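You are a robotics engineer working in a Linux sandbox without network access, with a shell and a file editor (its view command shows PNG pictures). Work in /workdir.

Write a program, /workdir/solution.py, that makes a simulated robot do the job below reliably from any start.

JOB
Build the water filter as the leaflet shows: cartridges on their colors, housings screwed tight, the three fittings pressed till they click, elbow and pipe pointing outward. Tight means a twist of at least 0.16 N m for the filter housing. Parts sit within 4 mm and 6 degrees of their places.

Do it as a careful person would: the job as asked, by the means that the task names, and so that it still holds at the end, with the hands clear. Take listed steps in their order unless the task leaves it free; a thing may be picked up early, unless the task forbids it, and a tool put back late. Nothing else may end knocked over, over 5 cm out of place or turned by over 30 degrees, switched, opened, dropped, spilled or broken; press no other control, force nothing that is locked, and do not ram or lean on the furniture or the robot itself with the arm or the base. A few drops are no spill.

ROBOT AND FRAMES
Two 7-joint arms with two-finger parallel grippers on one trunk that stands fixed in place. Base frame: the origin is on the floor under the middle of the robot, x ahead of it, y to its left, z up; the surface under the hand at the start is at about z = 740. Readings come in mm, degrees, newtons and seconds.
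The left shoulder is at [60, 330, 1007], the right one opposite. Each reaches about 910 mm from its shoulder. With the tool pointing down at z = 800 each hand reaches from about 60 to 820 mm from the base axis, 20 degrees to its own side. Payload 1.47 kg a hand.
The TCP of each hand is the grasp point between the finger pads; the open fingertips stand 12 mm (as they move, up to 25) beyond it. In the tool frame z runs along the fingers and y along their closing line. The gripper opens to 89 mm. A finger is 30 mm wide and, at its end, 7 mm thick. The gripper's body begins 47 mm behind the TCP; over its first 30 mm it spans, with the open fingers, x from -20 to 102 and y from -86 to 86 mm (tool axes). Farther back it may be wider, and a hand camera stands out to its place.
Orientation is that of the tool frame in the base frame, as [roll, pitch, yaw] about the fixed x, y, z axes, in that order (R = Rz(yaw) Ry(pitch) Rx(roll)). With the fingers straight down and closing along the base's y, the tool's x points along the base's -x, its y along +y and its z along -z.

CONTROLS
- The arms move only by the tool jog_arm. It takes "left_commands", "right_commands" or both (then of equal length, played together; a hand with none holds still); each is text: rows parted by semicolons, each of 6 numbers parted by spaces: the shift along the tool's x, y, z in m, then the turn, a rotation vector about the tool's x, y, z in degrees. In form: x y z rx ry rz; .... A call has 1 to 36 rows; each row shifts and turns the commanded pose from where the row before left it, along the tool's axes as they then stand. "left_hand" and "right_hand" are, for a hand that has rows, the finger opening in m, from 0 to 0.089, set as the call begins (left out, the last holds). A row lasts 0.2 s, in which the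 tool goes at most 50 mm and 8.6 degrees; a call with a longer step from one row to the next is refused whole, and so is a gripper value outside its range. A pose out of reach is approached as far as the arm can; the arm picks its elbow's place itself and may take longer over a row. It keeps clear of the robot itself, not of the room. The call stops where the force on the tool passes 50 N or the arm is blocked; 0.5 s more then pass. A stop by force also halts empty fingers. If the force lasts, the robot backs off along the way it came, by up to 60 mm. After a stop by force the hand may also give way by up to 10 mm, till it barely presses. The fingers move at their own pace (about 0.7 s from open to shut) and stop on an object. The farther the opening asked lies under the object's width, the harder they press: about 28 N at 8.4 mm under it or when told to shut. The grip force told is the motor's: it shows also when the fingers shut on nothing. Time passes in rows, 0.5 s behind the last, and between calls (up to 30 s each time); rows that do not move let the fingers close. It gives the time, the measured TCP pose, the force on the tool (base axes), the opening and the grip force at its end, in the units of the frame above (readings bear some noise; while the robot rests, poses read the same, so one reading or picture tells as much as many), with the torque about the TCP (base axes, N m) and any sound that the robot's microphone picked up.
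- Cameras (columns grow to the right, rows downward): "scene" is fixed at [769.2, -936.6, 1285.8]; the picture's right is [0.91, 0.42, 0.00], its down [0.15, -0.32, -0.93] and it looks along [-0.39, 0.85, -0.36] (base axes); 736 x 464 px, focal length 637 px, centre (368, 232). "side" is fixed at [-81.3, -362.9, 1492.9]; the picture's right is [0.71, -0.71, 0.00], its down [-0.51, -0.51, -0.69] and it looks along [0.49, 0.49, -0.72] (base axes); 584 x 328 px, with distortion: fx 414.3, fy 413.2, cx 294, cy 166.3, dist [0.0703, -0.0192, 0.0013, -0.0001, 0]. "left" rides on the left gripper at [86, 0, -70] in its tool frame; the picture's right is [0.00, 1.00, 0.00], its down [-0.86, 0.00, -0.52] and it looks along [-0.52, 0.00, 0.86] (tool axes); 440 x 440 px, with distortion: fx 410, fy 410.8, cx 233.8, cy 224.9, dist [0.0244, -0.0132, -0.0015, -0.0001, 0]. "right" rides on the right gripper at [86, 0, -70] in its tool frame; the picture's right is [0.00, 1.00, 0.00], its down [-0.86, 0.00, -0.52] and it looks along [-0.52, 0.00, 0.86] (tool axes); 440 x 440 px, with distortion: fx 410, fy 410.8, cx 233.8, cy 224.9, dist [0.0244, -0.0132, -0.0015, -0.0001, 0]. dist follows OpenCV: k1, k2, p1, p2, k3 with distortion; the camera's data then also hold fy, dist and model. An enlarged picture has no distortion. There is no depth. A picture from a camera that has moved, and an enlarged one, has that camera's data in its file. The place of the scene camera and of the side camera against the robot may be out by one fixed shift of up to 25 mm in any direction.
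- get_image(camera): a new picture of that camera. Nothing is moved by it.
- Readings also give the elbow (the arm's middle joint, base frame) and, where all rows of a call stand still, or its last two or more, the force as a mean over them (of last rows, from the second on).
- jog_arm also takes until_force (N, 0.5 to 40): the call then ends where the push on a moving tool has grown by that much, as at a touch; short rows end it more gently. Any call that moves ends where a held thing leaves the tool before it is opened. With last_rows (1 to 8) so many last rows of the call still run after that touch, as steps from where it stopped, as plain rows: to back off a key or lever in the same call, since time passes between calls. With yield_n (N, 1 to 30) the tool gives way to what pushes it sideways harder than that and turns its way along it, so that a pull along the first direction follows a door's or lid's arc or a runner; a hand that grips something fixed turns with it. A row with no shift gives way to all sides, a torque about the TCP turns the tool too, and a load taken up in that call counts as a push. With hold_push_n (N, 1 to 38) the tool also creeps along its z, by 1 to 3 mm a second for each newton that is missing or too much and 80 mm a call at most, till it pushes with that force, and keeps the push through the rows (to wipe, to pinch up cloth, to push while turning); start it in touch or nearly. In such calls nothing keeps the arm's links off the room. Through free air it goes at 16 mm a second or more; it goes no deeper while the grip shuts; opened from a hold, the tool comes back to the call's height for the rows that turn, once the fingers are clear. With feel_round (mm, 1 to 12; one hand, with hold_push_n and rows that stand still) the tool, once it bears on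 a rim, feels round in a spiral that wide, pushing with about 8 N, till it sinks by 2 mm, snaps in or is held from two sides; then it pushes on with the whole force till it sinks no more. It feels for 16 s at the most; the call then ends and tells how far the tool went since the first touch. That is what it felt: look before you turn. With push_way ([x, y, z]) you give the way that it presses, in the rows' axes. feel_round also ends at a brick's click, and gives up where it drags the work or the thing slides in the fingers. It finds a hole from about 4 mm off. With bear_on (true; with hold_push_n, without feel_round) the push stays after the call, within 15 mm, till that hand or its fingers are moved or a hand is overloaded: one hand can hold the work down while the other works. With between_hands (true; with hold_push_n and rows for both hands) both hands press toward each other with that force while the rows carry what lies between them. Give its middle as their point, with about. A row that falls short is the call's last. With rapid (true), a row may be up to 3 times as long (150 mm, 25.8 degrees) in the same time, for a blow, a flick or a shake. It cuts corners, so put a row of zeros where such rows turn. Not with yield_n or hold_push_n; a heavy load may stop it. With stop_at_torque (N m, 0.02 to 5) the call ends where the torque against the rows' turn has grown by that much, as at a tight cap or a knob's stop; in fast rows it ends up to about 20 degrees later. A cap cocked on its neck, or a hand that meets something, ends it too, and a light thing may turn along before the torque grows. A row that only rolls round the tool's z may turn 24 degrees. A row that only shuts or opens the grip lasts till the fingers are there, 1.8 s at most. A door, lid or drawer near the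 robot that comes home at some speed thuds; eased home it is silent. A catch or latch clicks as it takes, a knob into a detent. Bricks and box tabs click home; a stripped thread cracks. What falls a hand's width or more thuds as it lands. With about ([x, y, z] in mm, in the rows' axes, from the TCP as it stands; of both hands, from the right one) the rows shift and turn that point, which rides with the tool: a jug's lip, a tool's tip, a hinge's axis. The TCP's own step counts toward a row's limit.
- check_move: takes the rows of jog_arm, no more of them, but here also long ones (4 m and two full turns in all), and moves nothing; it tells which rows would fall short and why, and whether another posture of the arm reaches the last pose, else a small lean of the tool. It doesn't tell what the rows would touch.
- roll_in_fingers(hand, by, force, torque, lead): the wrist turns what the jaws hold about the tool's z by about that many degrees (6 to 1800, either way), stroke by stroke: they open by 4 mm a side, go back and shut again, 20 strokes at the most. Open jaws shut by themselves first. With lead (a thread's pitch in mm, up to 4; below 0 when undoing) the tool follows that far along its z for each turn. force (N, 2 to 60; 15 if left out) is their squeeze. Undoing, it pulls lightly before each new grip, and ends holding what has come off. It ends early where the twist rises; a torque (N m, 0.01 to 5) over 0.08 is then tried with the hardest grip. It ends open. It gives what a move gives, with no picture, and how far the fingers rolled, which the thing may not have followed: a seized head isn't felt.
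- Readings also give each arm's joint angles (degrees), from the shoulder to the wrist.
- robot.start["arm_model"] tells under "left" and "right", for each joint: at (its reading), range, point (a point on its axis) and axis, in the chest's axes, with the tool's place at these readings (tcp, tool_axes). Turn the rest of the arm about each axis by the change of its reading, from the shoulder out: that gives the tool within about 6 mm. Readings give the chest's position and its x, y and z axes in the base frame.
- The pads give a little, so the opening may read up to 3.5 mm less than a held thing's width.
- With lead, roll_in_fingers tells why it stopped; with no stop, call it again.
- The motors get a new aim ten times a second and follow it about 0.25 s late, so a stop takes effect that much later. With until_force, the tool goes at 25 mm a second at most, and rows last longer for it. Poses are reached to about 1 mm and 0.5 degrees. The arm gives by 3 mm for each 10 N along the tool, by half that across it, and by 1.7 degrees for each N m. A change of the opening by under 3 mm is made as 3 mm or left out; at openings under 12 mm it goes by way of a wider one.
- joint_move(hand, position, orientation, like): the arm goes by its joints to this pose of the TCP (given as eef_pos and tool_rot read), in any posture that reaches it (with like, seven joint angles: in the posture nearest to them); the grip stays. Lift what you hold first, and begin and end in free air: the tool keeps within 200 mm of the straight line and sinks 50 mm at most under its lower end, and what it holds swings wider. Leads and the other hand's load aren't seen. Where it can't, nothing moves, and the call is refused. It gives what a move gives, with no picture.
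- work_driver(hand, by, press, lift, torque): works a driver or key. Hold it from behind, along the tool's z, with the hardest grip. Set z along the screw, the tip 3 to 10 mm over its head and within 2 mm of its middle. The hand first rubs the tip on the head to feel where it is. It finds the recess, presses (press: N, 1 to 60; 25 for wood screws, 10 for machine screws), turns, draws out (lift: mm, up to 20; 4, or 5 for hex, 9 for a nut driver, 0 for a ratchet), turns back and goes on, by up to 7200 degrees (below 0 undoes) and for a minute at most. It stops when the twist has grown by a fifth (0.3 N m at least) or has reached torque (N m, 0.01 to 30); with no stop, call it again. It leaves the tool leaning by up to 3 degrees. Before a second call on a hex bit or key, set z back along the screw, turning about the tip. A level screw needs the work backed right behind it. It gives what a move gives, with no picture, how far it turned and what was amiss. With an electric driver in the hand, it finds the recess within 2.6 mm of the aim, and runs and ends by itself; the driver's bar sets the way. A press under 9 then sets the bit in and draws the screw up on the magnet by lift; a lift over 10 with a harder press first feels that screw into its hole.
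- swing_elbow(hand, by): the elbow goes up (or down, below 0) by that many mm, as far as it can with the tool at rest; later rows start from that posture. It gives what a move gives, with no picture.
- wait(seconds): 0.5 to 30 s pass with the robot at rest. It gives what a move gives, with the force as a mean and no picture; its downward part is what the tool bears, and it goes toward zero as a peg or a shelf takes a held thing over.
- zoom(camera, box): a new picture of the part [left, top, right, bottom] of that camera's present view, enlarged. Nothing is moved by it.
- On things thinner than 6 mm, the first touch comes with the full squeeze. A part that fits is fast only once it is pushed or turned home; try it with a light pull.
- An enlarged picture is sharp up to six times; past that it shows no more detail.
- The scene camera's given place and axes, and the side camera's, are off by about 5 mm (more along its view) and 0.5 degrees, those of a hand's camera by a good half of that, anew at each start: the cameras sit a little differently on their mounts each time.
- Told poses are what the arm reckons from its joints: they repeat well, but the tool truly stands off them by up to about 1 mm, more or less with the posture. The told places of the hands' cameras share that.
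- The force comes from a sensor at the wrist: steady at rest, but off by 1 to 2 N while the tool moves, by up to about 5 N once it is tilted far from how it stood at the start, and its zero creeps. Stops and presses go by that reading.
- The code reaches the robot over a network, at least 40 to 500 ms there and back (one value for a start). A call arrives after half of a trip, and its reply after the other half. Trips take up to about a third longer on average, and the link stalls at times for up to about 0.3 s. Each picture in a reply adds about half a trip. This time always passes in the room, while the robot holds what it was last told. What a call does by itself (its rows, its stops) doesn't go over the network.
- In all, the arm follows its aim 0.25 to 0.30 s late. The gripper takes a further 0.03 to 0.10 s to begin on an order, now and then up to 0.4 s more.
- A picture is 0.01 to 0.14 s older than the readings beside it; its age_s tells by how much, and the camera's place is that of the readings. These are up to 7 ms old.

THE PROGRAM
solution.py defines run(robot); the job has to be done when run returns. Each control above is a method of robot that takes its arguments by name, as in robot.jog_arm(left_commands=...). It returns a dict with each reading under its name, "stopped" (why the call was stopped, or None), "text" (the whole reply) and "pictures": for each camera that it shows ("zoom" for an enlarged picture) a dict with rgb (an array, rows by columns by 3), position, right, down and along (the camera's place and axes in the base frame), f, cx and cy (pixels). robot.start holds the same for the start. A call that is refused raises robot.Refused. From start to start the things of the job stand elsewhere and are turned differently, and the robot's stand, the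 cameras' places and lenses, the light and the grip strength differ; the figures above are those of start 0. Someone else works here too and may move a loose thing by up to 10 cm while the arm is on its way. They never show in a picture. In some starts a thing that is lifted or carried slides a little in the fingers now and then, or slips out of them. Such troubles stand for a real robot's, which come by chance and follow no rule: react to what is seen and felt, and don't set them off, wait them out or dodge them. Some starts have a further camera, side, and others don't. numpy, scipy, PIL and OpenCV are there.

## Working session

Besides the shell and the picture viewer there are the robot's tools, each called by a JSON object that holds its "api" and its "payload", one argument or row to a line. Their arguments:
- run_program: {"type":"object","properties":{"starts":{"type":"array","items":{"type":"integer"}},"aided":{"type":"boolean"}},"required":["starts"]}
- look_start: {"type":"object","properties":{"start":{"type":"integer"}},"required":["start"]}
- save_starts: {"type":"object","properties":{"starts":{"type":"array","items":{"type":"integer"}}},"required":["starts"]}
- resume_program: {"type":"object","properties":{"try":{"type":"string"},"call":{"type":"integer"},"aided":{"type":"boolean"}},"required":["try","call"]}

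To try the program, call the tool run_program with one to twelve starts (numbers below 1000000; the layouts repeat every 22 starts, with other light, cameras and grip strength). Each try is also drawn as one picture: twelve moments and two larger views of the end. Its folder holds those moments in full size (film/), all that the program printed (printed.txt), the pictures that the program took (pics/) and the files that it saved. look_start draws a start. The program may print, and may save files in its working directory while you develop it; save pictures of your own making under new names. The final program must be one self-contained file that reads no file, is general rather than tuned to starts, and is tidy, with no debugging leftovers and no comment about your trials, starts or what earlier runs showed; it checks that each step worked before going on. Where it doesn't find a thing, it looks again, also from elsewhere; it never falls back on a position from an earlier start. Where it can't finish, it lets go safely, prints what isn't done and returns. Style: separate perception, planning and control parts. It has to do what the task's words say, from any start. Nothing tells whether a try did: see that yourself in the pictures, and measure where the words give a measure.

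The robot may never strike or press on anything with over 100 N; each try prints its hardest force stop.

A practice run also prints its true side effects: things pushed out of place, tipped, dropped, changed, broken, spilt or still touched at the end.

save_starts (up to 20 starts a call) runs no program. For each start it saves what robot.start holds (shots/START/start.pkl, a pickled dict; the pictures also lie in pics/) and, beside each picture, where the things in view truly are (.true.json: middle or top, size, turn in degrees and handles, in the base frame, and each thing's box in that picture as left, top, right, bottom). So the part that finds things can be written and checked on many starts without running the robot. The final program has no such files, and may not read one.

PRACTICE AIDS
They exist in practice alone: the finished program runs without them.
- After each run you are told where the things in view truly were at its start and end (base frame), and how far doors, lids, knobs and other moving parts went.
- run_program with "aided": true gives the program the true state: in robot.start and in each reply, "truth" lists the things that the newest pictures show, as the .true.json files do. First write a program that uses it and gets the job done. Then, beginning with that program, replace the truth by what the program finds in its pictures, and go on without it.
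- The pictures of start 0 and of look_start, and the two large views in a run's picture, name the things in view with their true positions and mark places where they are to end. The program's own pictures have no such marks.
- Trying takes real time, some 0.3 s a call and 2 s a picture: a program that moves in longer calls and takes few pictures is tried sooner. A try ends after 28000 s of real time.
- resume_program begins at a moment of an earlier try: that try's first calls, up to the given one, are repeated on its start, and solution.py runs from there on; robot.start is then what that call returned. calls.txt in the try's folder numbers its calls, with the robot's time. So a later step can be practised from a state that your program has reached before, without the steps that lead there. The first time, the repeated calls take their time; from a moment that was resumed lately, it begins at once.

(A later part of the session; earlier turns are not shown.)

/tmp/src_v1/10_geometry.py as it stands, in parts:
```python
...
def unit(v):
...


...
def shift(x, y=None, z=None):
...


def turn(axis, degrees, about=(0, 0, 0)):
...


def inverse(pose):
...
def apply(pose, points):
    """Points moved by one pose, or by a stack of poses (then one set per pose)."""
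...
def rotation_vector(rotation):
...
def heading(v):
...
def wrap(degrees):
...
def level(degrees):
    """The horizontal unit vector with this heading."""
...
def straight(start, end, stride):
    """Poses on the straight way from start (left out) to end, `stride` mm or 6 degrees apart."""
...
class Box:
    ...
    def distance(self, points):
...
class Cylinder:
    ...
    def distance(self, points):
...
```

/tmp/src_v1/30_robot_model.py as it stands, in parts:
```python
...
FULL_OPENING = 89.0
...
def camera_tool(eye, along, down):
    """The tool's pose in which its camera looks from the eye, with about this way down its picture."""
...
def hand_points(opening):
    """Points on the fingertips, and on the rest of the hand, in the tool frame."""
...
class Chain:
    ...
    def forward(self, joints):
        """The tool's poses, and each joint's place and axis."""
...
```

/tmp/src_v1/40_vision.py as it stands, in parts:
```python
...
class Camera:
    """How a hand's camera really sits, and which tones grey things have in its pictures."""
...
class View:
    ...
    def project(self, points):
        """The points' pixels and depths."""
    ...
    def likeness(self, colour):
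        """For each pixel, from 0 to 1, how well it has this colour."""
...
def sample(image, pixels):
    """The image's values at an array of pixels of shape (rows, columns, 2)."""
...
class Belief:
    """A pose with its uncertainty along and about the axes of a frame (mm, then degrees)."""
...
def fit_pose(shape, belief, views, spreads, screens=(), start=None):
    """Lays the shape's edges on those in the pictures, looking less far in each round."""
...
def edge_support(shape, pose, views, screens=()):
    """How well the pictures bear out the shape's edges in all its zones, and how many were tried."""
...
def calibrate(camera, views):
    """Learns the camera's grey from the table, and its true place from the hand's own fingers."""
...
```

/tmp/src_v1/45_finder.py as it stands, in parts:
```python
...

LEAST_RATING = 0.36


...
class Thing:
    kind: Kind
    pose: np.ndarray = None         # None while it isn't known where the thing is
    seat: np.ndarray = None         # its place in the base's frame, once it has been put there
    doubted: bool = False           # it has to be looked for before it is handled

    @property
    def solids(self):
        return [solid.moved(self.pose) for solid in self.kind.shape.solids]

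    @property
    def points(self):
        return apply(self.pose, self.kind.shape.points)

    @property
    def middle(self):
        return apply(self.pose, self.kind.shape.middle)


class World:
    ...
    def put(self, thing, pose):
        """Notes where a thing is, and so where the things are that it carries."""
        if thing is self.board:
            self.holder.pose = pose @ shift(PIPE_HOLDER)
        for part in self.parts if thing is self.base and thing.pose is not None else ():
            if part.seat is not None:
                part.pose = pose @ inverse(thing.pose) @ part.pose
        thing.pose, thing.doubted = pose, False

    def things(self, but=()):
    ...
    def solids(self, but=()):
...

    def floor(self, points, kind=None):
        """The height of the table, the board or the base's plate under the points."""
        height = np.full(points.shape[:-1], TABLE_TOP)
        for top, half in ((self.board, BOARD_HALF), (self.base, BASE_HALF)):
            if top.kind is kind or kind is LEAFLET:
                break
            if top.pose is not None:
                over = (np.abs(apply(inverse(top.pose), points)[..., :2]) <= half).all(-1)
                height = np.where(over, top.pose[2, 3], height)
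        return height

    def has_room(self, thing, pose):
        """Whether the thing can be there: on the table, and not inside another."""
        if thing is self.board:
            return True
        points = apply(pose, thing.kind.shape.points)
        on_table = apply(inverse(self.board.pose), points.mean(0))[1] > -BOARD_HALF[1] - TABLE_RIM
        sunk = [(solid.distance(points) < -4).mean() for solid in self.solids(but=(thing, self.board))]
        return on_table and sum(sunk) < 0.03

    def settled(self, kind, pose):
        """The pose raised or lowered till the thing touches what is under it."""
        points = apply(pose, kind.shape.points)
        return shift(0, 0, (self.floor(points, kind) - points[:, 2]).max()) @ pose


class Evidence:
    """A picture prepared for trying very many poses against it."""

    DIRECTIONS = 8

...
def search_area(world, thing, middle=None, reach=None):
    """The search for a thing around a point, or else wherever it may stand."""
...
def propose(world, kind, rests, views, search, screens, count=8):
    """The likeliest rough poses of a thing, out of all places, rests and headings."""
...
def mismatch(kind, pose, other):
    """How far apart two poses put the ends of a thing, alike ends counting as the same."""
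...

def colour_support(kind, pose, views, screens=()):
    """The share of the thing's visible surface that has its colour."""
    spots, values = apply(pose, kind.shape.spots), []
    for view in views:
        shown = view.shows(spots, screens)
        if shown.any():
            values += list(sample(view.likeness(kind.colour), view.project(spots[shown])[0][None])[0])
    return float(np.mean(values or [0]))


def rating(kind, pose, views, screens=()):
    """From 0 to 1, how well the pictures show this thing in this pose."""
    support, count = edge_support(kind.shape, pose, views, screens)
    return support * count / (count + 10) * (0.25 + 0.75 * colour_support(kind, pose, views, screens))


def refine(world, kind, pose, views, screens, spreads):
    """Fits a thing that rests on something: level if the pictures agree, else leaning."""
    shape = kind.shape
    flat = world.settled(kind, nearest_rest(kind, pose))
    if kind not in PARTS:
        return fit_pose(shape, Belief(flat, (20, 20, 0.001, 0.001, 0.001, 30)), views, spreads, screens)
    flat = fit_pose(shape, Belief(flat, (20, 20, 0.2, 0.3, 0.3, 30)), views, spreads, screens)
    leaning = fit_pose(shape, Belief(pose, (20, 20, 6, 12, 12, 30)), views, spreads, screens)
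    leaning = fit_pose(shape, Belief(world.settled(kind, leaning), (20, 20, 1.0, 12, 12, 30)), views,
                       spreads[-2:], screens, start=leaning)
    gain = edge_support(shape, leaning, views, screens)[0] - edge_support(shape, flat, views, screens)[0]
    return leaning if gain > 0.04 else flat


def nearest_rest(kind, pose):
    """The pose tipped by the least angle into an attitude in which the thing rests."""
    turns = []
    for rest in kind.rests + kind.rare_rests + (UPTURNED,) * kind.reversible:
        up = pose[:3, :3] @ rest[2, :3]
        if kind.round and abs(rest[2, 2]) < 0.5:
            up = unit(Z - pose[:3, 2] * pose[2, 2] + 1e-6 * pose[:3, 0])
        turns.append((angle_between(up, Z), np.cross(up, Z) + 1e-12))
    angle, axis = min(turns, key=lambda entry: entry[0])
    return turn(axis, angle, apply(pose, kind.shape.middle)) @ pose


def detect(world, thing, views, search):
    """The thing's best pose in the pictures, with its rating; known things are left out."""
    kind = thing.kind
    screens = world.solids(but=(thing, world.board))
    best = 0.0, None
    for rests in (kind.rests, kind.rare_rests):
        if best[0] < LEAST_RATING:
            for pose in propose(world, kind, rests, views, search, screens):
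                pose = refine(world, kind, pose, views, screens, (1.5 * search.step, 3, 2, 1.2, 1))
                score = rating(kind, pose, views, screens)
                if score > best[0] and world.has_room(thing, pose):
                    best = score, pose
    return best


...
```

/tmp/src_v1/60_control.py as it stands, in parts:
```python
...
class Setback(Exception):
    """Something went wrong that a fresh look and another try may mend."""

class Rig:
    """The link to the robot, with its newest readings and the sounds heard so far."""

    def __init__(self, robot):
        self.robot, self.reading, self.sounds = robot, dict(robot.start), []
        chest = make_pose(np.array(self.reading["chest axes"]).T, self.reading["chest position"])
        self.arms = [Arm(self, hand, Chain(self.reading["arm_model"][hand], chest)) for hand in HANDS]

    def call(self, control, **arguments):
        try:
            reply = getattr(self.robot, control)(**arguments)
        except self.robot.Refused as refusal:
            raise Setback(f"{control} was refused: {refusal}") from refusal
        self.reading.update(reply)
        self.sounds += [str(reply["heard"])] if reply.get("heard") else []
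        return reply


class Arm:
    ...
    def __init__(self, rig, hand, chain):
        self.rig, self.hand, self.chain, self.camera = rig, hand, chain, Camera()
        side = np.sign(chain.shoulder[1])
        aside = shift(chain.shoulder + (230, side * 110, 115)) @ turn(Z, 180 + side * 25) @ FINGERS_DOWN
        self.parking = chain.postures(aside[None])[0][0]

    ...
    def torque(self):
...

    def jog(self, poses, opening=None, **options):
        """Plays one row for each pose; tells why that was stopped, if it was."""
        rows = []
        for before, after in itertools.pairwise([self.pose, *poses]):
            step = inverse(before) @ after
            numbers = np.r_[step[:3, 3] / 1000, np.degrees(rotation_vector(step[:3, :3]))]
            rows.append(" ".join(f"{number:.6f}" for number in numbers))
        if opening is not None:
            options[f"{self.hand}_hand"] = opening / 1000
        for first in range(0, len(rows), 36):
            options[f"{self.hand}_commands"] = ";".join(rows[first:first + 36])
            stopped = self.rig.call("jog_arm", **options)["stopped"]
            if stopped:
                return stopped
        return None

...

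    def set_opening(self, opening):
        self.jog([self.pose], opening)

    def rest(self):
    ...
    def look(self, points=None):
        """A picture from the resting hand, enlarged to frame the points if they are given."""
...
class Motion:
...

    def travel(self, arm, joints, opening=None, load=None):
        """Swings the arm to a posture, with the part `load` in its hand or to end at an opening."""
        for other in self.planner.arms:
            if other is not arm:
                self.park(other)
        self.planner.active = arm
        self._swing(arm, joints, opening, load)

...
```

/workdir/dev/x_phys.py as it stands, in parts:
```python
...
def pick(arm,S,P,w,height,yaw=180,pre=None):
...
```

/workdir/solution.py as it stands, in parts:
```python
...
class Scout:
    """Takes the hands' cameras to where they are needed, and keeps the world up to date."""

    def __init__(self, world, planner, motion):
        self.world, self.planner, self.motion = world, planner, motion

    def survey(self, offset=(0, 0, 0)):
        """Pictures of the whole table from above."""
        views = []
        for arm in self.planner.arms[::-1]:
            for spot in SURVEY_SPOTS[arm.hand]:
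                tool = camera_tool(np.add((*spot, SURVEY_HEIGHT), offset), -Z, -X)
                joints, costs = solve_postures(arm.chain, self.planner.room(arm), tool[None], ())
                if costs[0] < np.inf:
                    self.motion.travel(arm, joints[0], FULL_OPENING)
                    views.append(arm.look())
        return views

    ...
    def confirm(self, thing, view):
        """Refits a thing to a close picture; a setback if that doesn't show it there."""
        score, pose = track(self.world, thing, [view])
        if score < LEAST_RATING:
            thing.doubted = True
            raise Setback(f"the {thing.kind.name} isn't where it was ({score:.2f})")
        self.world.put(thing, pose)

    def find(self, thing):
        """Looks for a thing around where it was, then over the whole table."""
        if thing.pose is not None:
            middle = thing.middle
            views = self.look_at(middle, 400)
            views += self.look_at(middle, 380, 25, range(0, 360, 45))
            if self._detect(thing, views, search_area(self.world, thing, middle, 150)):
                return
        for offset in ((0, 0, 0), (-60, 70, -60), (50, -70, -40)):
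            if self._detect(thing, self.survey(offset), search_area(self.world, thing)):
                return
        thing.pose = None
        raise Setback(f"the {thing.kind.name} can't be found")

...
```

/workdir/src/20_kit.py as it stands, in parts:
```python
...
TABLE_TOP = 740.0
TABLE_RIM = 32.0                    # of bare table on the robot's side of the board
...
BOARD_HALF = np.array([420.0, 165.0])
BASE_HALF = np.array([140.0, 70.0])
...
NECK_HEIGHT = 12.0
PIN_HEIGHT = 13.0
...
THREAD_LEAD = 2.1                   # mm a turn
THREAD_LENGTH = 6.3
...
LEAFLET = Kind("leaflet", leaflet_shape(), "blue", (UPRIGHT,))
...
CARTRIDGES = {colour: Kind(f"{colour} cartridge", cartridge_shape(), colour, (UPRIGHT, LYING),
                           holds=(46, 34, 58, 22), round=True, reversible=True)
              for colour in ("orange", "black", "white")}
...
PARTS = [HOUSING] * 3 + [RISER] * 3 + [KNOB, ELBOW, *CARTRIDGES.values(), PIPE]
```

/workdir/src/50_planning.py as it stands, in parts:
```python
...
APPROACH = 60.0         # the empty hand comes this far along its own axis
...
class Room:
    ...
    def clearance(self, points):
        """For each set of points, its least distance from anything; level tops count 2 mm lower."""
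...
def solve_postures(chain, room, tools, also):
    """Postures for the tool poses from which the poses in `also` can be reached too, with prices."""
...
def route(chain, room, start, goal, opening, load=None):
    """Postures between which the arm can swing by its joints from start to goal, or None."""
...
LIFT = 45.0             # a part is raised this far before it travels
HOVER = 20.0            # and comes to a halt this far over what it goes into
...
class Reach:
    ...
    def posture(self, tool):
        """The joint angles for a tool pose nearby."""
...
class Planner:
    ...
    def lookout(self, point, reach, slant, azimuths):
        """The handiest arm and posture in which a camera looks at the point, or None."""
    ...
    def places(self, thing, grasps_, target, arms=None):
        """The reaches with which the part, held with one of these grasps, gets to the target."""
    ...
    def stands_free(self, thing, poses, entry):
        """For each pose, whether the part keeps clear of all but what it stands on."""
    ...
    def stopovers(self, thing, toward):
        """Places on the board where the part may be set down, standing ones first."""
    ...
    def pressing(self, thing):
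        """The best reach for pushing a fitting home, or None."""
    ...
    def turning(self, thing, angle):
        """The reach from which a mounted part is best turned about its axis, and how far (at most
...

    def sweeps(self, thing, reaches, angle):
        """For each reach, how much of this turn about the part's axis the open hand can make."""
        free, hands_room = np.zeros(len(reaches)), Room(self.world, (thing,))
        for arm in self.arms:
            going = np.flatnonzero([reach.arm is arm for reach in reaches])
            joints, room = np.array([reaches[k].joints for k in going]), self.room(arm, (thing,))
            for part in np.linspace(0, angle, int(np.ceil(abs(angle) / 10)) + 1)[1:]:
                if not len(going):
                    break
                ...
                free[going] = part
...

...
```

```bash
cd /workdir && python3 - <<'E'
def sub(path,old,new,count=1):
    s=open(path).read(); assert old in s,(path,old[:60]); open(path,'w').write(s.replace(old,new,count))
p='src/45_finder.py'
sub(p,'''LEAST_RATING = 0.36
''','''LEAST_RATING = 0.36     # a thing that the pictures show less well than this isn't there
SURE_RATING = 0.5
''')
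sub(p,'''    seat: np.ndarray = None         # its place in the base's frame, once it has been put there
    doubted: bool = False           # it has to be looked for before it is handled
''','''    mounted: bool = False           # it sits in its place on the base
    doubted: bool = False           # it has to be looked for before it is handled
    refuted: list = field(default_factory=list)     # poses that a closer look didn't bear out
''')
sub(p,"            if part.seat is not None:\n","            if part.mounted:\n")
s=open(p).read()
a=s.index('    def floor(self'); b=s.index('    def settled')
s=s[:a]+'''    def floor(self, points, kind=None):
        """The height of the table, the board, the base's plate or a socket's rim under the points."""
        height = np.full(points.shape[:-1], TABLE_TOP)
        for top, half in ((self.board, BOARD_HALF), (self.base, BASE_HALF)):
            if top.kind is kind or kind is LEAFLET:
                break
            if top.pose is not None:
                local = apply(inverse(top.pose), points)[..., :2]
                height = np.where((np.abs(local) <= half).all(-1), top.pose[2, 3], height)
                for socket in SOCKETS if top is self.base else ():
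                    height += NECK_HEIGHT * (np.abs(np.linalg.norm(local - socket[:2], axis=-1) - 22.5) < 2.5)
        return height

    def plausibility(self, thing, pose):
        """0 for a pose off the table or inside another thing, less than 1 if nothing seems to bear it."""
        if thing is self.board:
            return 1.0
        points = apply(pose, thing.kind.shape.points)
        centre = points.mean(0)
        others = [solid for other in self.things(but=(thing, self.board, self.holder))
                  for solid in other.solids[:1 if other is self.base else None]]
        gaps = np.min([np.full(len(points), 99.0), *(solid.distance(points) for solid in others)], axis=0)
        if (gaps < -4).mean() > 0.03 or apply(inverse(self.board.pose), centre)[1] < -BOARD_HALF[1] - TABLE_RIM:
            return 0.0
        contacts = np.float32(points[(gaps < 4) | (points[:, 2] - self.floor(points, thing.kind) < 4), :2])
        borne = len(contacts) and cv2.pointPolygonTest(cv2.convexHull(contacts), centre[:2].tolist(), True) > -12
        doubts = sum(mismatch(thing.kind, pose, other) < 12 for other in thing.refuted)
        return (1.0 if borne else 0.8) * 0.75 ** doubts

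'''+s[b:]
a=s.index('def refine'); b=s.index('def nearest_rest')
s=s[:a]+'''def refine(world, kind, pose, views, screens, spreads):
    """Fits a thing that rests on something: level if the pictures agree, else leaning."""
    shape = kind.shape
    flat = world.settled(kind, nearest_rest(kind, pose))
    if kind not in PARTS:
        return fit_pose(shape, Belief(flat, (20, 20, 0.001, 0.001, 0.001, 30)), views, spreads, screens)
    flat = fit_pose(shape, Belief(flat, (20, 20, 0.2, 0.3, 0.3, 30)), views, spreads, screens)
    leaning = fit_pose(shape, Belief(pose, (20, 20, 6, 12, 12, 30)), views, spreads, screens)
    lowered = world.settled(kind, leaning)
    if abs(lowered[2, 3] - leaning[2, 3]) < 9:
        leaning = fit_pose(shape, Belief(lowered, (20, 20, 1.0, 12, 12, 30)), views, spreads[-2:], screens,
                           start=leaning)
    gain = edge_support(shape, leaning, views, screens)[0] - edge_support(shape, flat, views, screens)[0]
    return leaning if gain > 0.04 else flat


'''+s[b:]
a=s.index('def detect')
s=s[:a]+'''def leaning_rests(kind):
    """Attitudes in which a part may lie with one end or one side propped up."""
    lying = [rest for rest in kind.rests if abs(rest[2, 2]) < 0.5]
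    angles = (18, 40, 65) if kind.reversible else (18, -18, 40, -40, -65, 65)
    pitched = [turn(np.cross(rest[:3, 2], Z), angle) @ rest for rest in lying for angle in angles]
    rolled = [rest @ turn(Z, angle) for rest in lying for angle in (25, -25) if not kind.round]
    return pitched + rolled


def detect(world, thing, views, search):
    """The thing's best pose in the pictures, with its rating; known things are left out."""
    kind = thing.kind
    screens = world.solids(but=(thing, world.board))
    best = 0.0, None
    for rests in (kind.rests, kind.rare_rests, leaning_rests(kind)):
        if rests and best[0] < SURE_RATING:
            for pose in propose(world, kind, rests, views, search, screens):
                pose = refine(world, kind, pose, views, screens, (1.5 * search.step, 3, 2, 1.2, 1))
                score = rating(kind, pose, views, screens) * world.plausibility(thing, pose)
                best = max(best, (score, pose), key=lambda entry: entry[0])
    return best


CLOSE_SPREADS = (4, 2.5, 1.5, 1.0, 0.6)


def track(world, thing, views):
    """The pose of the base or of a loose part near the one believed, with its rating."""
    kind, screens = thing.kind, world.solids(but=(thing, world.board))
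    if kind in PARTS:
        pose = refine(world, kind, thing.pose, views, screens, CLOSE_SPREADS)
    else:
        pose = fit_pose(kind.shape, Belief(thing.pose, (4, 4, 0.001, 0.001, 0.001, 1)), views,
                        CLOSE_SPREADS, screens)
    return rating(kind, pose, views, screens), pose


def track_mounted(world, thing, seat, views):
    """The pose of a part that should sit in this seat, with its rating; 0 if it is beside it."""
    kind, screens = thing.kind, world.solids(but=(thing, world.board, world.base))
    pose = fit_pose(kind.shape, Belief(seat, (1.5, 1.5, 1, 1.5, 1.5, 10)), views, CLOSE_SPREADS[1:], screens)
    return rating(kind, pose, views, screens) * (np.linalg.norm((pose - seat)[:2, 3]) < 3.5), pose


def fit_held(kind, pose, view, wary):
    """Where the part in the hand is: as it was gripped, or slid along the pads if that fits better."""
    axes, grip = view.tool[:3, :3], view.tool[:3, 3]
    firm = fit_pose(kind.shape, Belief(pose, (1.0, 0.4, 0.4, 0.5, 3, 3), axes), [view], CLOSE_SPREADS[1:])
    starts = [shift(axes @ (x, 0, z)) @ turn(axes[:, 1], angle, grip) @ pose
              for x, z, angle in ((0, 0, 0), (4, 0, 0), (-4, 0, 0), (0, 6, 0), (0, 0, 8), (0, 0, -8))]
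    slid = [fit_pose(kind.shape, Belief(pose, (5, 0.4, 4, 0.5, 10, 5), axes), [view], CLOSE_SPREADS, start=start)
            for start in starts]
    supports = [edge_support(kind.shape, fit, [view])[0] for fit in (firm, *slid)]
    supports[0] += 0.0 if wary else 0.05
    return (firm, *slid)[np.argmax(supports)]


def socket_colours(world, views):
    """The colours of the sockets' floors, from IN to OUT."""
    screens = world.solids(but=(world.board, world.base))
    ring = 13.5 * np.array([level(angle) for angle in range(0, 360, 20)])
    match = {(k, colour): colour_support(colour, apply(world.base.pose, socket + ring), views, screens)
             for k, socket in enumerate(SOCKETS) for colour in CARTRIDGES}
    return max(itertools.permutations(CARTRIDGES), key=lambda order: sum(map(match.get, enumerate(order))))
'''
s=s.replace('''def colour_support(kind, pose, views, screens=()):
    """The share of the thing's visible surface that has its colour."""
    spots, values = apply(pose, kind.shape.spots), []
''','''def colour_support(colour, spots, views, screens=()):
    """The share of the visible spots that have this colour."""
    values = []
''').replace("sample(view.likeness(kind.colour), view.project(spots[shown])","sample(view.likeness(colour), view.project(spots[shown])")
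s=s.replace('''    return support * count / (count + 10) * (0.25 + 0.75 * colour_support(kind, pose, views, screens))''','''    colour = colour_support(kind.colour, apply(pose, kind.shape.spots), views, screens)
    return support * count / (count + 10) * (0.25 + 0.75 * colour)''')
open(p,'w').write(s)

p='src/50_planning.py'
sub(p,'''    def sweeps(self, thing, reaches, angle):''','''    def way_round(self, thing, pose):
        """The turn that gives a fitting on its pin the heading of the pose, past nothing in its way."""
        angle = wrap(heading(pose[:3, 0]) - heading(thing.pose[:3, 0]))
        passed = np.array([turn(Z, part, thing.pose[:3, 3]) @ thing.pose for part in np.linspace(0, angle, 19)])
        if abs(angle) < 45 or self.stands_free(thing, passed, PIN_HEIGHT)[2:].all():
            return angle
        return angle - 360 * np.sign(angle)

    def sweeps(self, thing, reaches, angle):''')

p='src/60_control.py'
s=open(p).read()
s=s.replace('''

class Rig:''','''

class Bump(Setback):
    """The hand met something that it didn't know of."""


class Rig:''')
s=s.replace('''        self.rig, self.hand, self.chain, self.camera = rig, hand, chain, Camera()
''','''        self.rig, self.hand, self.chain, self.camera = rig, hand, chain, Camera()
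        self.load = self.grasp = None       # the part that the hand carries, and how
''')
a=s.index('    def jog(self'); b=s.index('    def set_opening')
s=s[:a]+'''    def hold(self, thing, pose, grasp):
        """Notes that the fingers hold a part that is in this pose now."""
        self.load, self.grasp = thing, replace(grasp, pose=inverse(pose) @ self.pose, width=self.opening)
        thing.pose = pose

    def _command(self, control, **arguments):
        """Calls a control that moves and keeps track of the load; tells why it was stopped, if it was."""
        stopped = self.rig.call(control, **arguments)["stopped"]
        if self.load is not None:
            thing = self.load
            thing.pose = self.pose @ inverse(self.grasp.pose)
            if stopped or self.opening < self.grasp.width - 6:
                self.rest()
            if self.opening < 3:
                self.load, thing.doubted = None, True
                raise Setback(f"the {thing.kind.name} slipped out of the fingers")
            if self.opening < self.grasp.width - 6:
                self.grasp = replace(self.grasp, width=self.opening)
                raise Setback(f"the {thing.kind.name} shifted in the fingers")
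        return stopped

    def jog(self, poses, opening=None, **options):
        """Plays one row for each pose; tells why that was stopped, if it was."""
        if opening is not None:
            options[f"{self.hand}_hand"] = opening / 1000
        steps = [inverse(before) @ after for before, after in itertools.pairwise([self.pose, *poses])]
        rows = [" ".join(f"{number:.6f}" for number in
                         np.r_[step[:3, 3] / 1000, np.degrees(rotation_vector(step[:3, :3]))]) for step in steps]
        for first in range(0, len(rows), 36):
            options[f"{self.hand}_commands"] = ";".join(rows[first:first + 36])
            stopped = self._command("jog_arm", **options)
            if stopped:
                return stopped
        return None

    def move(self, target, stride=20.0, **options):
        """Goes straight to the target, by at most `stride` mm a row."""
        return self.jog(straight(self.pose, target, stride), **options)

    def feel(self, target, force, slow=10.0):
        """Goes toward the target till it meets this force, gently over the last `slow` mm."""
        self.rest()
        way = np.linalg.norm(target[:3, 3] - self.pose[:3, 3])
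        near = shift(min(slow, way) * unit(self.pose[:3, 3] - target[:3, 3])) @ target
        return self.jog(straight(self.pose, near, 5.0) + straight(near, target, 1.7), until_force=force)

    def wind(self, centre, angle, lead=0.0, **options):
        """Turns about the vertical through the centre, anticlockwise from above; tells how far it got."""
        start = self.pose
        angles = np.linspace(0, angle, int(np.ceil(abs(angle) / 8.4)) + 1)[1:]
        self.jog([shift(0, 0, lead * part / 360) @ turn(Z, part, centre) @ start for part in angles], **options)
        return wrap(heading((self.pose @ inverse(start))[:3, 0]) - angle / 2) + angle / 2

    def swing(self, joints):
        """Goes to a posture by the joints; a refused leg is halved, and at last played as rows."""
        tool = self.chain.forward(joints)[0][0]
        angles = Rotation.from_matrix(tool[:3, :3]).as_euler("xyz", degrees=True)
        try:
            return self._command("joint_move", hand=self.hand, position=tool[:3, 3].tolist(),
                                 orientation=angles.tolist(), like=np.degrees(joints).tolist())
        except Refusal:
            if np.degrees(np.abs(joints - self.joints).max()) > 25:
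                return self.swing((self.joints + joints) / 2) or self.swing(joints)
            poses = [self.pose, *self.chain.forward(np.linspace(self.joints, joints, 4)[1:])[0]]
            return self.jog([pose for pair in itertools.pairwise(poses) for pose in straight(*pair, 30.0)])

'''+s[b:]
s=s.replace('''class Bump(Setback):''','''class Refusal(Setback):
    """The robot didn't take a call."""


class Bump(Setback):''').replace('raise Setback(f"{control} was refused','raise Refusal(f"{control} was refused')
a=s.index('    def travel(self')
s=s[:a]+'''    def travel(self, arm, joints, opening=None):
        """Swings the arm to a posture; an empty hand ends there at the given opening."""
        for other in self.planner.arms:
            if other is not arm:
                self.park(other)
        self.planner.active = arm
        self._swing(arm, joints, opening)

    def park(self, arm):
        if np.abs(arm.joints - arm.parking).max() > 0.15:
            self._swing(arm, arm.parking)

    def _swing(self, arm, joints, opening=None):
        room = self.planner.room(arm, (arm.load,), parked=False)
        if opening is not None and opening < arm.opening - 3:
            if room.clearance(apply(arm.pose, hand_points(round(opening))[0])[None])[0] > 3:
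                arm.set_opening(opening)
        load = None if arm.load is None else apply(inverse(arm.pose), arm.load.points)
        stops = route(arm.chain, room, arm.joints, joints, arm.opening, load)
        if stops is None:
            raise Setback(f"the {arm.hand} arm has no free way")
        for stop in stops:
            stopped = arm.swing(stop)
            if stopped:
                raise Bump(f"the {arm.hand} arm was stopped on its way: {stopped}")
        if opening is not None and abs(opening - arm.opening) > 2:
            arm.set_opening(opening)
'''
open(p,'w').write(s)
E
cat > src/65_scout.py <<'E'

# =============================================================================
# Control: looking around
# =============================================================================

SURVEY_HEIGHT = 1230.0
SURVEY_SPOTS = {"right": [(340, -30), (620, -30), (620, -260), (340, -260)],
                "left": [(340, 430), (620, 430), (620, 200), (340, 200)]}
SURVEY_OFFSETS = [(0, 0, 0), (-60, 70, -60), (50, -70, -40)]


class Scout:
    """Takes the hands' cameras to where they are needed, and keeps the world up to date."""

    def __init__(self, world, planner, motion):
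        self.world, self.planner, self.motion = world, planner, motion

    def survey(self, offset=(0, 0, 0)):
        """Pictures of the whole table from above."""
        views = []
        for arm in self.planner.arms[::-1]:
            for spot in SURVEY_SPOTS[arm.hand]:
                tool = camera_tool(np.add((*spot, SURVEY_HEIGHT), offset), -Z, -X)
                joints, costs = solve_postures(arm.chain, self.planner.room(arm), tool[None], ())
                if costs[0] < np.inf:
                    self.motion.travel(arm, joints[0], FULL_OPENING)
                    views.append(arm.look())
        return views

    def look_at(self, point, reach):
        """Two pictures of the point from that far: one from above and one aslant."""
        views = []
        for slant, azimuths in ((0, (0,)), (28, range(0, 360, 45))):
            found = self.planner.lookout(point, reach, slant, azimuths)
            if found:
                self.motion.travel(*found, FULL_OPENING)
                views.append(found[0].look())
        return views

    def take_stock(self):
        """Finds what is on the table; parts that show poorly are noted for a closer look."""
        world, views = self.world, self.survey()
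        for arm in self.planner.arms:
            calibrate(arm.camera, [view for view in views if view.camera is arm.camera])
        offsets = SURVEY_OFFSETS[1:]
        while not self._detect(world.board, views):
            if not offsets:
                raise Setback("the board can't be found")
            views += self.survey(offsets.pop(0))
        self._detect(world.leaflet, views)
        for thing in (world.base, *world.parts):
            thing.doubted = self._detect(thing, views) < SURE_RATING

    def read_colours(self):
        """The colours of the sockets, from a closer look at the base."""
        base = self.world.base
        if base.doubted:
            self.locate(base)
        views = self.look_at(base.middle, 400)
        self.confirm(base, views)
        return socket_colours(self.world, views)

    def review(self):
        """Checks that all loose things are still where they were."""
        world, views = self.world, self.survey()
        for thing in world.things(but=(world.board, world.holder, world.leaflet)):
            if not thing.mounted:
                thing.doubted |= track(world, thing, views)[0] < LEAST_RATING

    def confirm(self, thing, views):
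        """Refits a thing to close pictures; a setback if they don't show it there."""
        world = self.world
        score, pose = track_mounted(world, thing, thing.pose, views) if thing.mounted else track(world, thing, views)
        if score < LEAST_RATING:
            thing.doubted = True
            thing.refuted.append(thing.pose)
            raise Setback(f"the {thing.kind.name} isn't where it was")
        world.put(thing, pose)

    def locate(self, thing, seat=None):
        """Looks for a thing around where it was and in its seat, then over the whole table."""
        if thing.pose is not None:
            if thing.mounted:
                seat = thing.pose
            else:
                thing.pose = self.world.settled(thing.kind, thing.pose)
            if self._locate_near(thing, 150, seat):
                return
        for offset in SURVEY_OFFSETS:
            views = self.survey(offset)
            for _ in range(2):
                if self._detect(thing, views, least=0.8 * LEAST_RATING):
                    if self._locate_near(thing, 40, seat):
                        return
                    thing.refuted.append(thing.pose)
        thing.pose, thing.doubted, thing.refuted = None, False, []
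        raise Setback(f"the {thing.kind.name} can't be found")

    def _locate_near(self, thing, reach, seat):
        middle, thing.mounted = thing.middle, False
        views = self.look_at(middle, 250 + reach + thing.kind.shape.solids[0].reach / 2)
        if not views:
            return False
        score, pose = (0.0, None) if seat is None else track_mounted(self.world, thing, seat, views)
        if self._detect(thing, views, middle, reach, max(LEAST_RATING, score + 0.1)):
            return True
        if score >= LEAST_RATING:
            self.world.put(thing, pose)
            thing.mounted = True
        return thing.mounted

    def _detect(self, thing, views, middle=None, reach=None, least=LEAST_RATING):
        """Puts the thing where the pictures show it best; gives its rating, or 0 if that is too low."""
        score, pose = detect(self.world, thing, views, search_area(self.world, thing, middle, reach))
        if score < least:
            return 0.0
        self.world.put(thing, pose)
        return score
E
cat > src/70_skills.py <<'E'

# =============================================================================
# Control: handling the parts
# =============================================================================

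TIGHT = 0.26            # N m, with a margin over what the job asks
TIGHT_ENOUGH = 0.20     # N m, where the pads slip before they get to that
STROKE = 300.0          # the longest turn in one grip
THREAD_TURN = 360 * THREAD_LENGTH / THREAD_LEAD
PRESS_LIMIT = 46.0      # N
STIFFNESS = np.array([6.7, 6.7, 3.3])       # N per mm, of an arm with its fingers down


class Hands:
    """Picks, places, turns and presses, and checks each of these."""

    def __init__(self, world, planner, motion, scout):
        self.world, self.planner, self.motion, self.scout = world, planner, motion, scout

    def approach(self, thing, reach):
        """Takes the hand to where it has a close look at the part; gives the tool's pose to go to."""
        arm, grasp = reach.arm, reach.grasp
        self.planner.failed.append((arm, reach.tool))
        self.motion.travel(arm, reach.posture(reach.tool @ shift(0, 0, -APPROACH)), grasp.opening)
        thing.pose = reach.pose
        self.scout.confirm(thing, [arm.look()])
        self.planner.failed.pop()
        if mismatch(thing.kind, thing.pose, reach.pose) > 8:
            raise Setback(f"the {thing.kind.name} lies otherwise than planned for")
        tool = thing.pose @ grasp.pose
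        arm.move(tool @ shift(0, 0, 10 - APPROACH))
        return tool

    def grip(self, thing, reach):
        """Brings the fingers round the part and shuts them."""
        arm, grasp = reach.arm, reach.grasp
        tool = self.approach(thing, reach)
        self.planner.failed.append((arm, tool))
        arm.feel(tool, 5)
        if np.linalg.norm(arm.pose[:3, 3] - tool[:3, 3]) > 4:
            raise Bump(f"the hand met something on its way to the {thing.kind.name}")
        arm.set_opening(0)
        if not -4.5 < arm.opening - grasp.width < 3:
            thing.doubted = True
            raise Setback(f"the fingers didn't close on the {thing.kind.name} as planned")
        self.planner.failed.pop()
        if not thing.mounted:
            sideways = arm.pose[:3, 1]
            thing.pose = shift(sideways * (sideways @ (arm.pose - tool)[:3, 3])) @ thing.pose

    def let_go(self, arm, opening):
        arm.load = None
        arm.set_opening(opening)
        arm.move(arm.pose @ shift(0, 0, -APPROACH), stride=10)

    def carry(self, thing, move):
        """Takes the part up, brings it to the move's target and lets go of it."""
        arm = move.pick.arm
        self.grip(thing, move.pick)
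        arm.hold(thing, thing.pose, move.pick.grasp)
        thing.refuted = []
        if arm.move(shift(0, 0, LIFT) @ arm.pose, stride=12):
            raise Bump(f"the {thing.kind.name} didn't come up")
        self.place(move.place, move.target)

    def place(self, reach, target):
        """Sets the held part down at the target, and checks it if that is on the base."""
        arm, thing, base = reach.arm, reach.arm.load, self.world.base
        self.motion.travel(arm, reach.posture(shift(0, 0, target.entry + HOVER) @ reach.tool))
        seat = inverse(base.pose) @ reach.pose
        for attempt in range(3):
            view = arm.look()
            arm.hold(thing, fit_held(thing.kind, thing.pose, view, wary=attempt > 0), arm.grasp)
            if target.entry:
                self.scout.confirm(base, [view])
            pose = base.pose @ seat if target.entry else reach.pose
            if thing.kind.round or target.any_heading and pose[2, 2] > 0.5:
                pose = pose @ turn(Z, heading((inverse(pose) @ thing.pose)[:3, 0]))
            if self._lower(arm, pose, target, search=attempt > 0):
                break
            arm.move(shift(0, 0, target.entry + HOVER) @ pose @ arm.grasp.pose, stride=10)
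        else:
            self.planner.failed.append((arm, reach.tool))
            raise Bump(f"the {thing.kind.name} doesn't go down to its place")
        self.let_go(arm, reach.grasp.opening)
        thing.mounted = target.entry > 0
        thing.pose = pose if thing.mounted else self.world.settled(thing.kind, pose)
        if thing.mounted:
            self.scout.confirm(thing, [arm.look()])

    def _lower(self, arm, pose, target, search):
        """Lowers the held part to the pose, feeling round for the way in if asked; tells if it got there."""
        tool = pose @ arm.grasp.pose
        arm.move(shift(0, 0, max(arm.pose[2, 3] - tool[2, 3] - 5, target.entry + 12)) @ tool)
        arm.feel(shift(0, 0, -target.overshoot) @ tool, 6, slow=min(target.entry, 25) + 6 + target.overshoot)
        if search and target.entry and arm.pose[2, 3] - tool[2, 3] > target.slack:
            arm.jog([arm.pose] * 2, hold_push_n=8, feel_round=4, push_way=(-arm.pose[2, :3]).tolist())
        return arm.pose[2, 3] - tool[2, 3] <= target.slack

    def put_aside(self, arm):
        """Sets the held part down on a clear spot, or failing that right under the hand."""
        thing = arm.load
        for target in self.planner.stopovers(thing, thing.middle):
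            reaches = self.planner.places(thing, [arm.grasp], target, [arm])
            if reaches and arm.load:
                try:
                    return self.place(min(reaches, key=lambda reach: reach.cost), target)
                except Setback as setback:
                    print(setback)
        if arm.load:
            arm.feel(shift(0, 0, TABLE_TOP - 5 - thing.points[:, 2].min()) @ arm.pose, 4)
            thing.doubted = True
            self.let_go(arm, arm.grasp.opening)

    def _grip_for_turning(self, thing, angle):
        """Grips a mounted part; gives the reach, and how much of the angle one stroke can turn."""
        found = self.planner.turning(thing, angle)
        if found is None:
            raise Setback(f"no hand gets at the {thing.kind.name} to turn it")
        self.grip(thing, found[0])
        return found

    def align(self, thing, pose):
        """Turns a fitting on its pin toward the heading of the pose."""
        reach, stroke = self._grip_for_turning(thing, self.planner.way_round(thing, pose))
        stroke += heading(reach.pose[:3, 0]) - heading(thing.pose[:3, 0])
        arm, centre = reach.arm, thing.pose[:3, 3]
        stroke += wrap(heading(reach.pose[:3, 0]) - heading(thing.pose[:3, 0])) - (heading(reach.pose[:3, 0]) - heading(thing.pose[:3, 0]))
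        thing.pose = turn(Z, arm.wind(centre, stroke, stop_at_torque=0.4), centre) @ thing.pose
        self.let_go(arm, reach.grasp.opening)
        self.scout.confirm(thing, [arm.look()])

    def screw(self, thing):
        """Turns the housing down its thread, stroke by stroke, till it is tight."""
        reach, stroke = self._grip_for_turning(thing, -STROKE)
        arm, centre, opening = reach.arm, thing.pose[:3, 3], reach.grasp.opening
        turned = twist = 0.0
        while True:
            done, felt = self._tighten(arm, centre, stroke)
            turned, twist = turned - done, max(twist, felt)
            if twist >= TIGHT or turned > 1.7 * THREAD_TURN:
                break
            self._regrip(arm, centre, -done, opening)
        early = twist >= TIGHT_ENOUGH and turned < 0.75 * THREAD_TURN
        left = turned + 180 if early else 0
        while left > 10:
            done = arm.wind(centre, -done, THREAD_LEAD) or done
            left -= abs(done)
        self.let_go(arm, opening)
        if early or twist < TIGHT_ENOUGH:
            raise Setback("the housing's thread didn't take")
        thing.pose = shift(0, 0, self.world.base.pose[2, 3] - thing.pose[2, 3]) @ thing.pose
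        self.scout.confirm(thing, [arm.look()])

    def _tighten(self, arm, centre, stroke):
        """One stroke, eased out once the twist rises; gives how far it went and the greatest twist."""
        idle = arm.torque[2]
        done = arm.wind(centre, stroke, THREAD_LEAD, stop_at_torque=0.1)
        twist = arm.torque[2] - idle
        for _ in range(10):
            if twist >= TIGHT or done < stroke + 3:
                break
            done += arm.wind(centre, -3)
            twist = max(twist, arm.torque[2] - idle)
        return done, twist

    def _regrip(self, arm, centre, angle, opening):
        arm.set_opening(opening)
        arm.wind(centre, angle, THREAD_LEAD / 2)
        arm.set_opening(0)

    def press(self, thing):
        """Pushes a fitting down its pin, straight, till it clicks."""
        reach = self.planner.pressing(thing)
        if reach is None:
            raise Setback(f"no hand gets at the {thing.kind.name} to press it")
        arm, grasp, rig = reach.arm, reach.grasp, reach.arm.rig
        tool = self.approach(thing, reach)
        if grasp.width:
            arm.feel(shift(0, 0, 3) @ tool, 5)
            arm.set_opening(0)
        arm.rest()
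        idle = arm.force
        arm.feel(shift(0, 0, -4) @ tool, 5)
        for _ in range(14):
            force = arm.force - idle
            if "snap" in rig.sounds or force[2] > PRESS_LIMIT - 2:
                break
            force[2] = -min(7, 0.8 * (PRESS_LIMIT - force[2]))
            arm.move(shift(force / STIFFNESS) @ arm.pose, stride=1)
        arm.move(shift(np.maximum(arm.force - idle, (-99, -99, 0)) / STIFFNESS) @ arm.pose, stride=3)
        self.let_go(arm, grasp.opening)
        self.scout.confirm(thing, [arm.look()])
        if "snap" not in rig.sounds:
            self.planner.failed.append((arm, tool))
            raise Setback(f"the {thing.kind.name} didn't click")
E
echo ok
```

```text
ok
```

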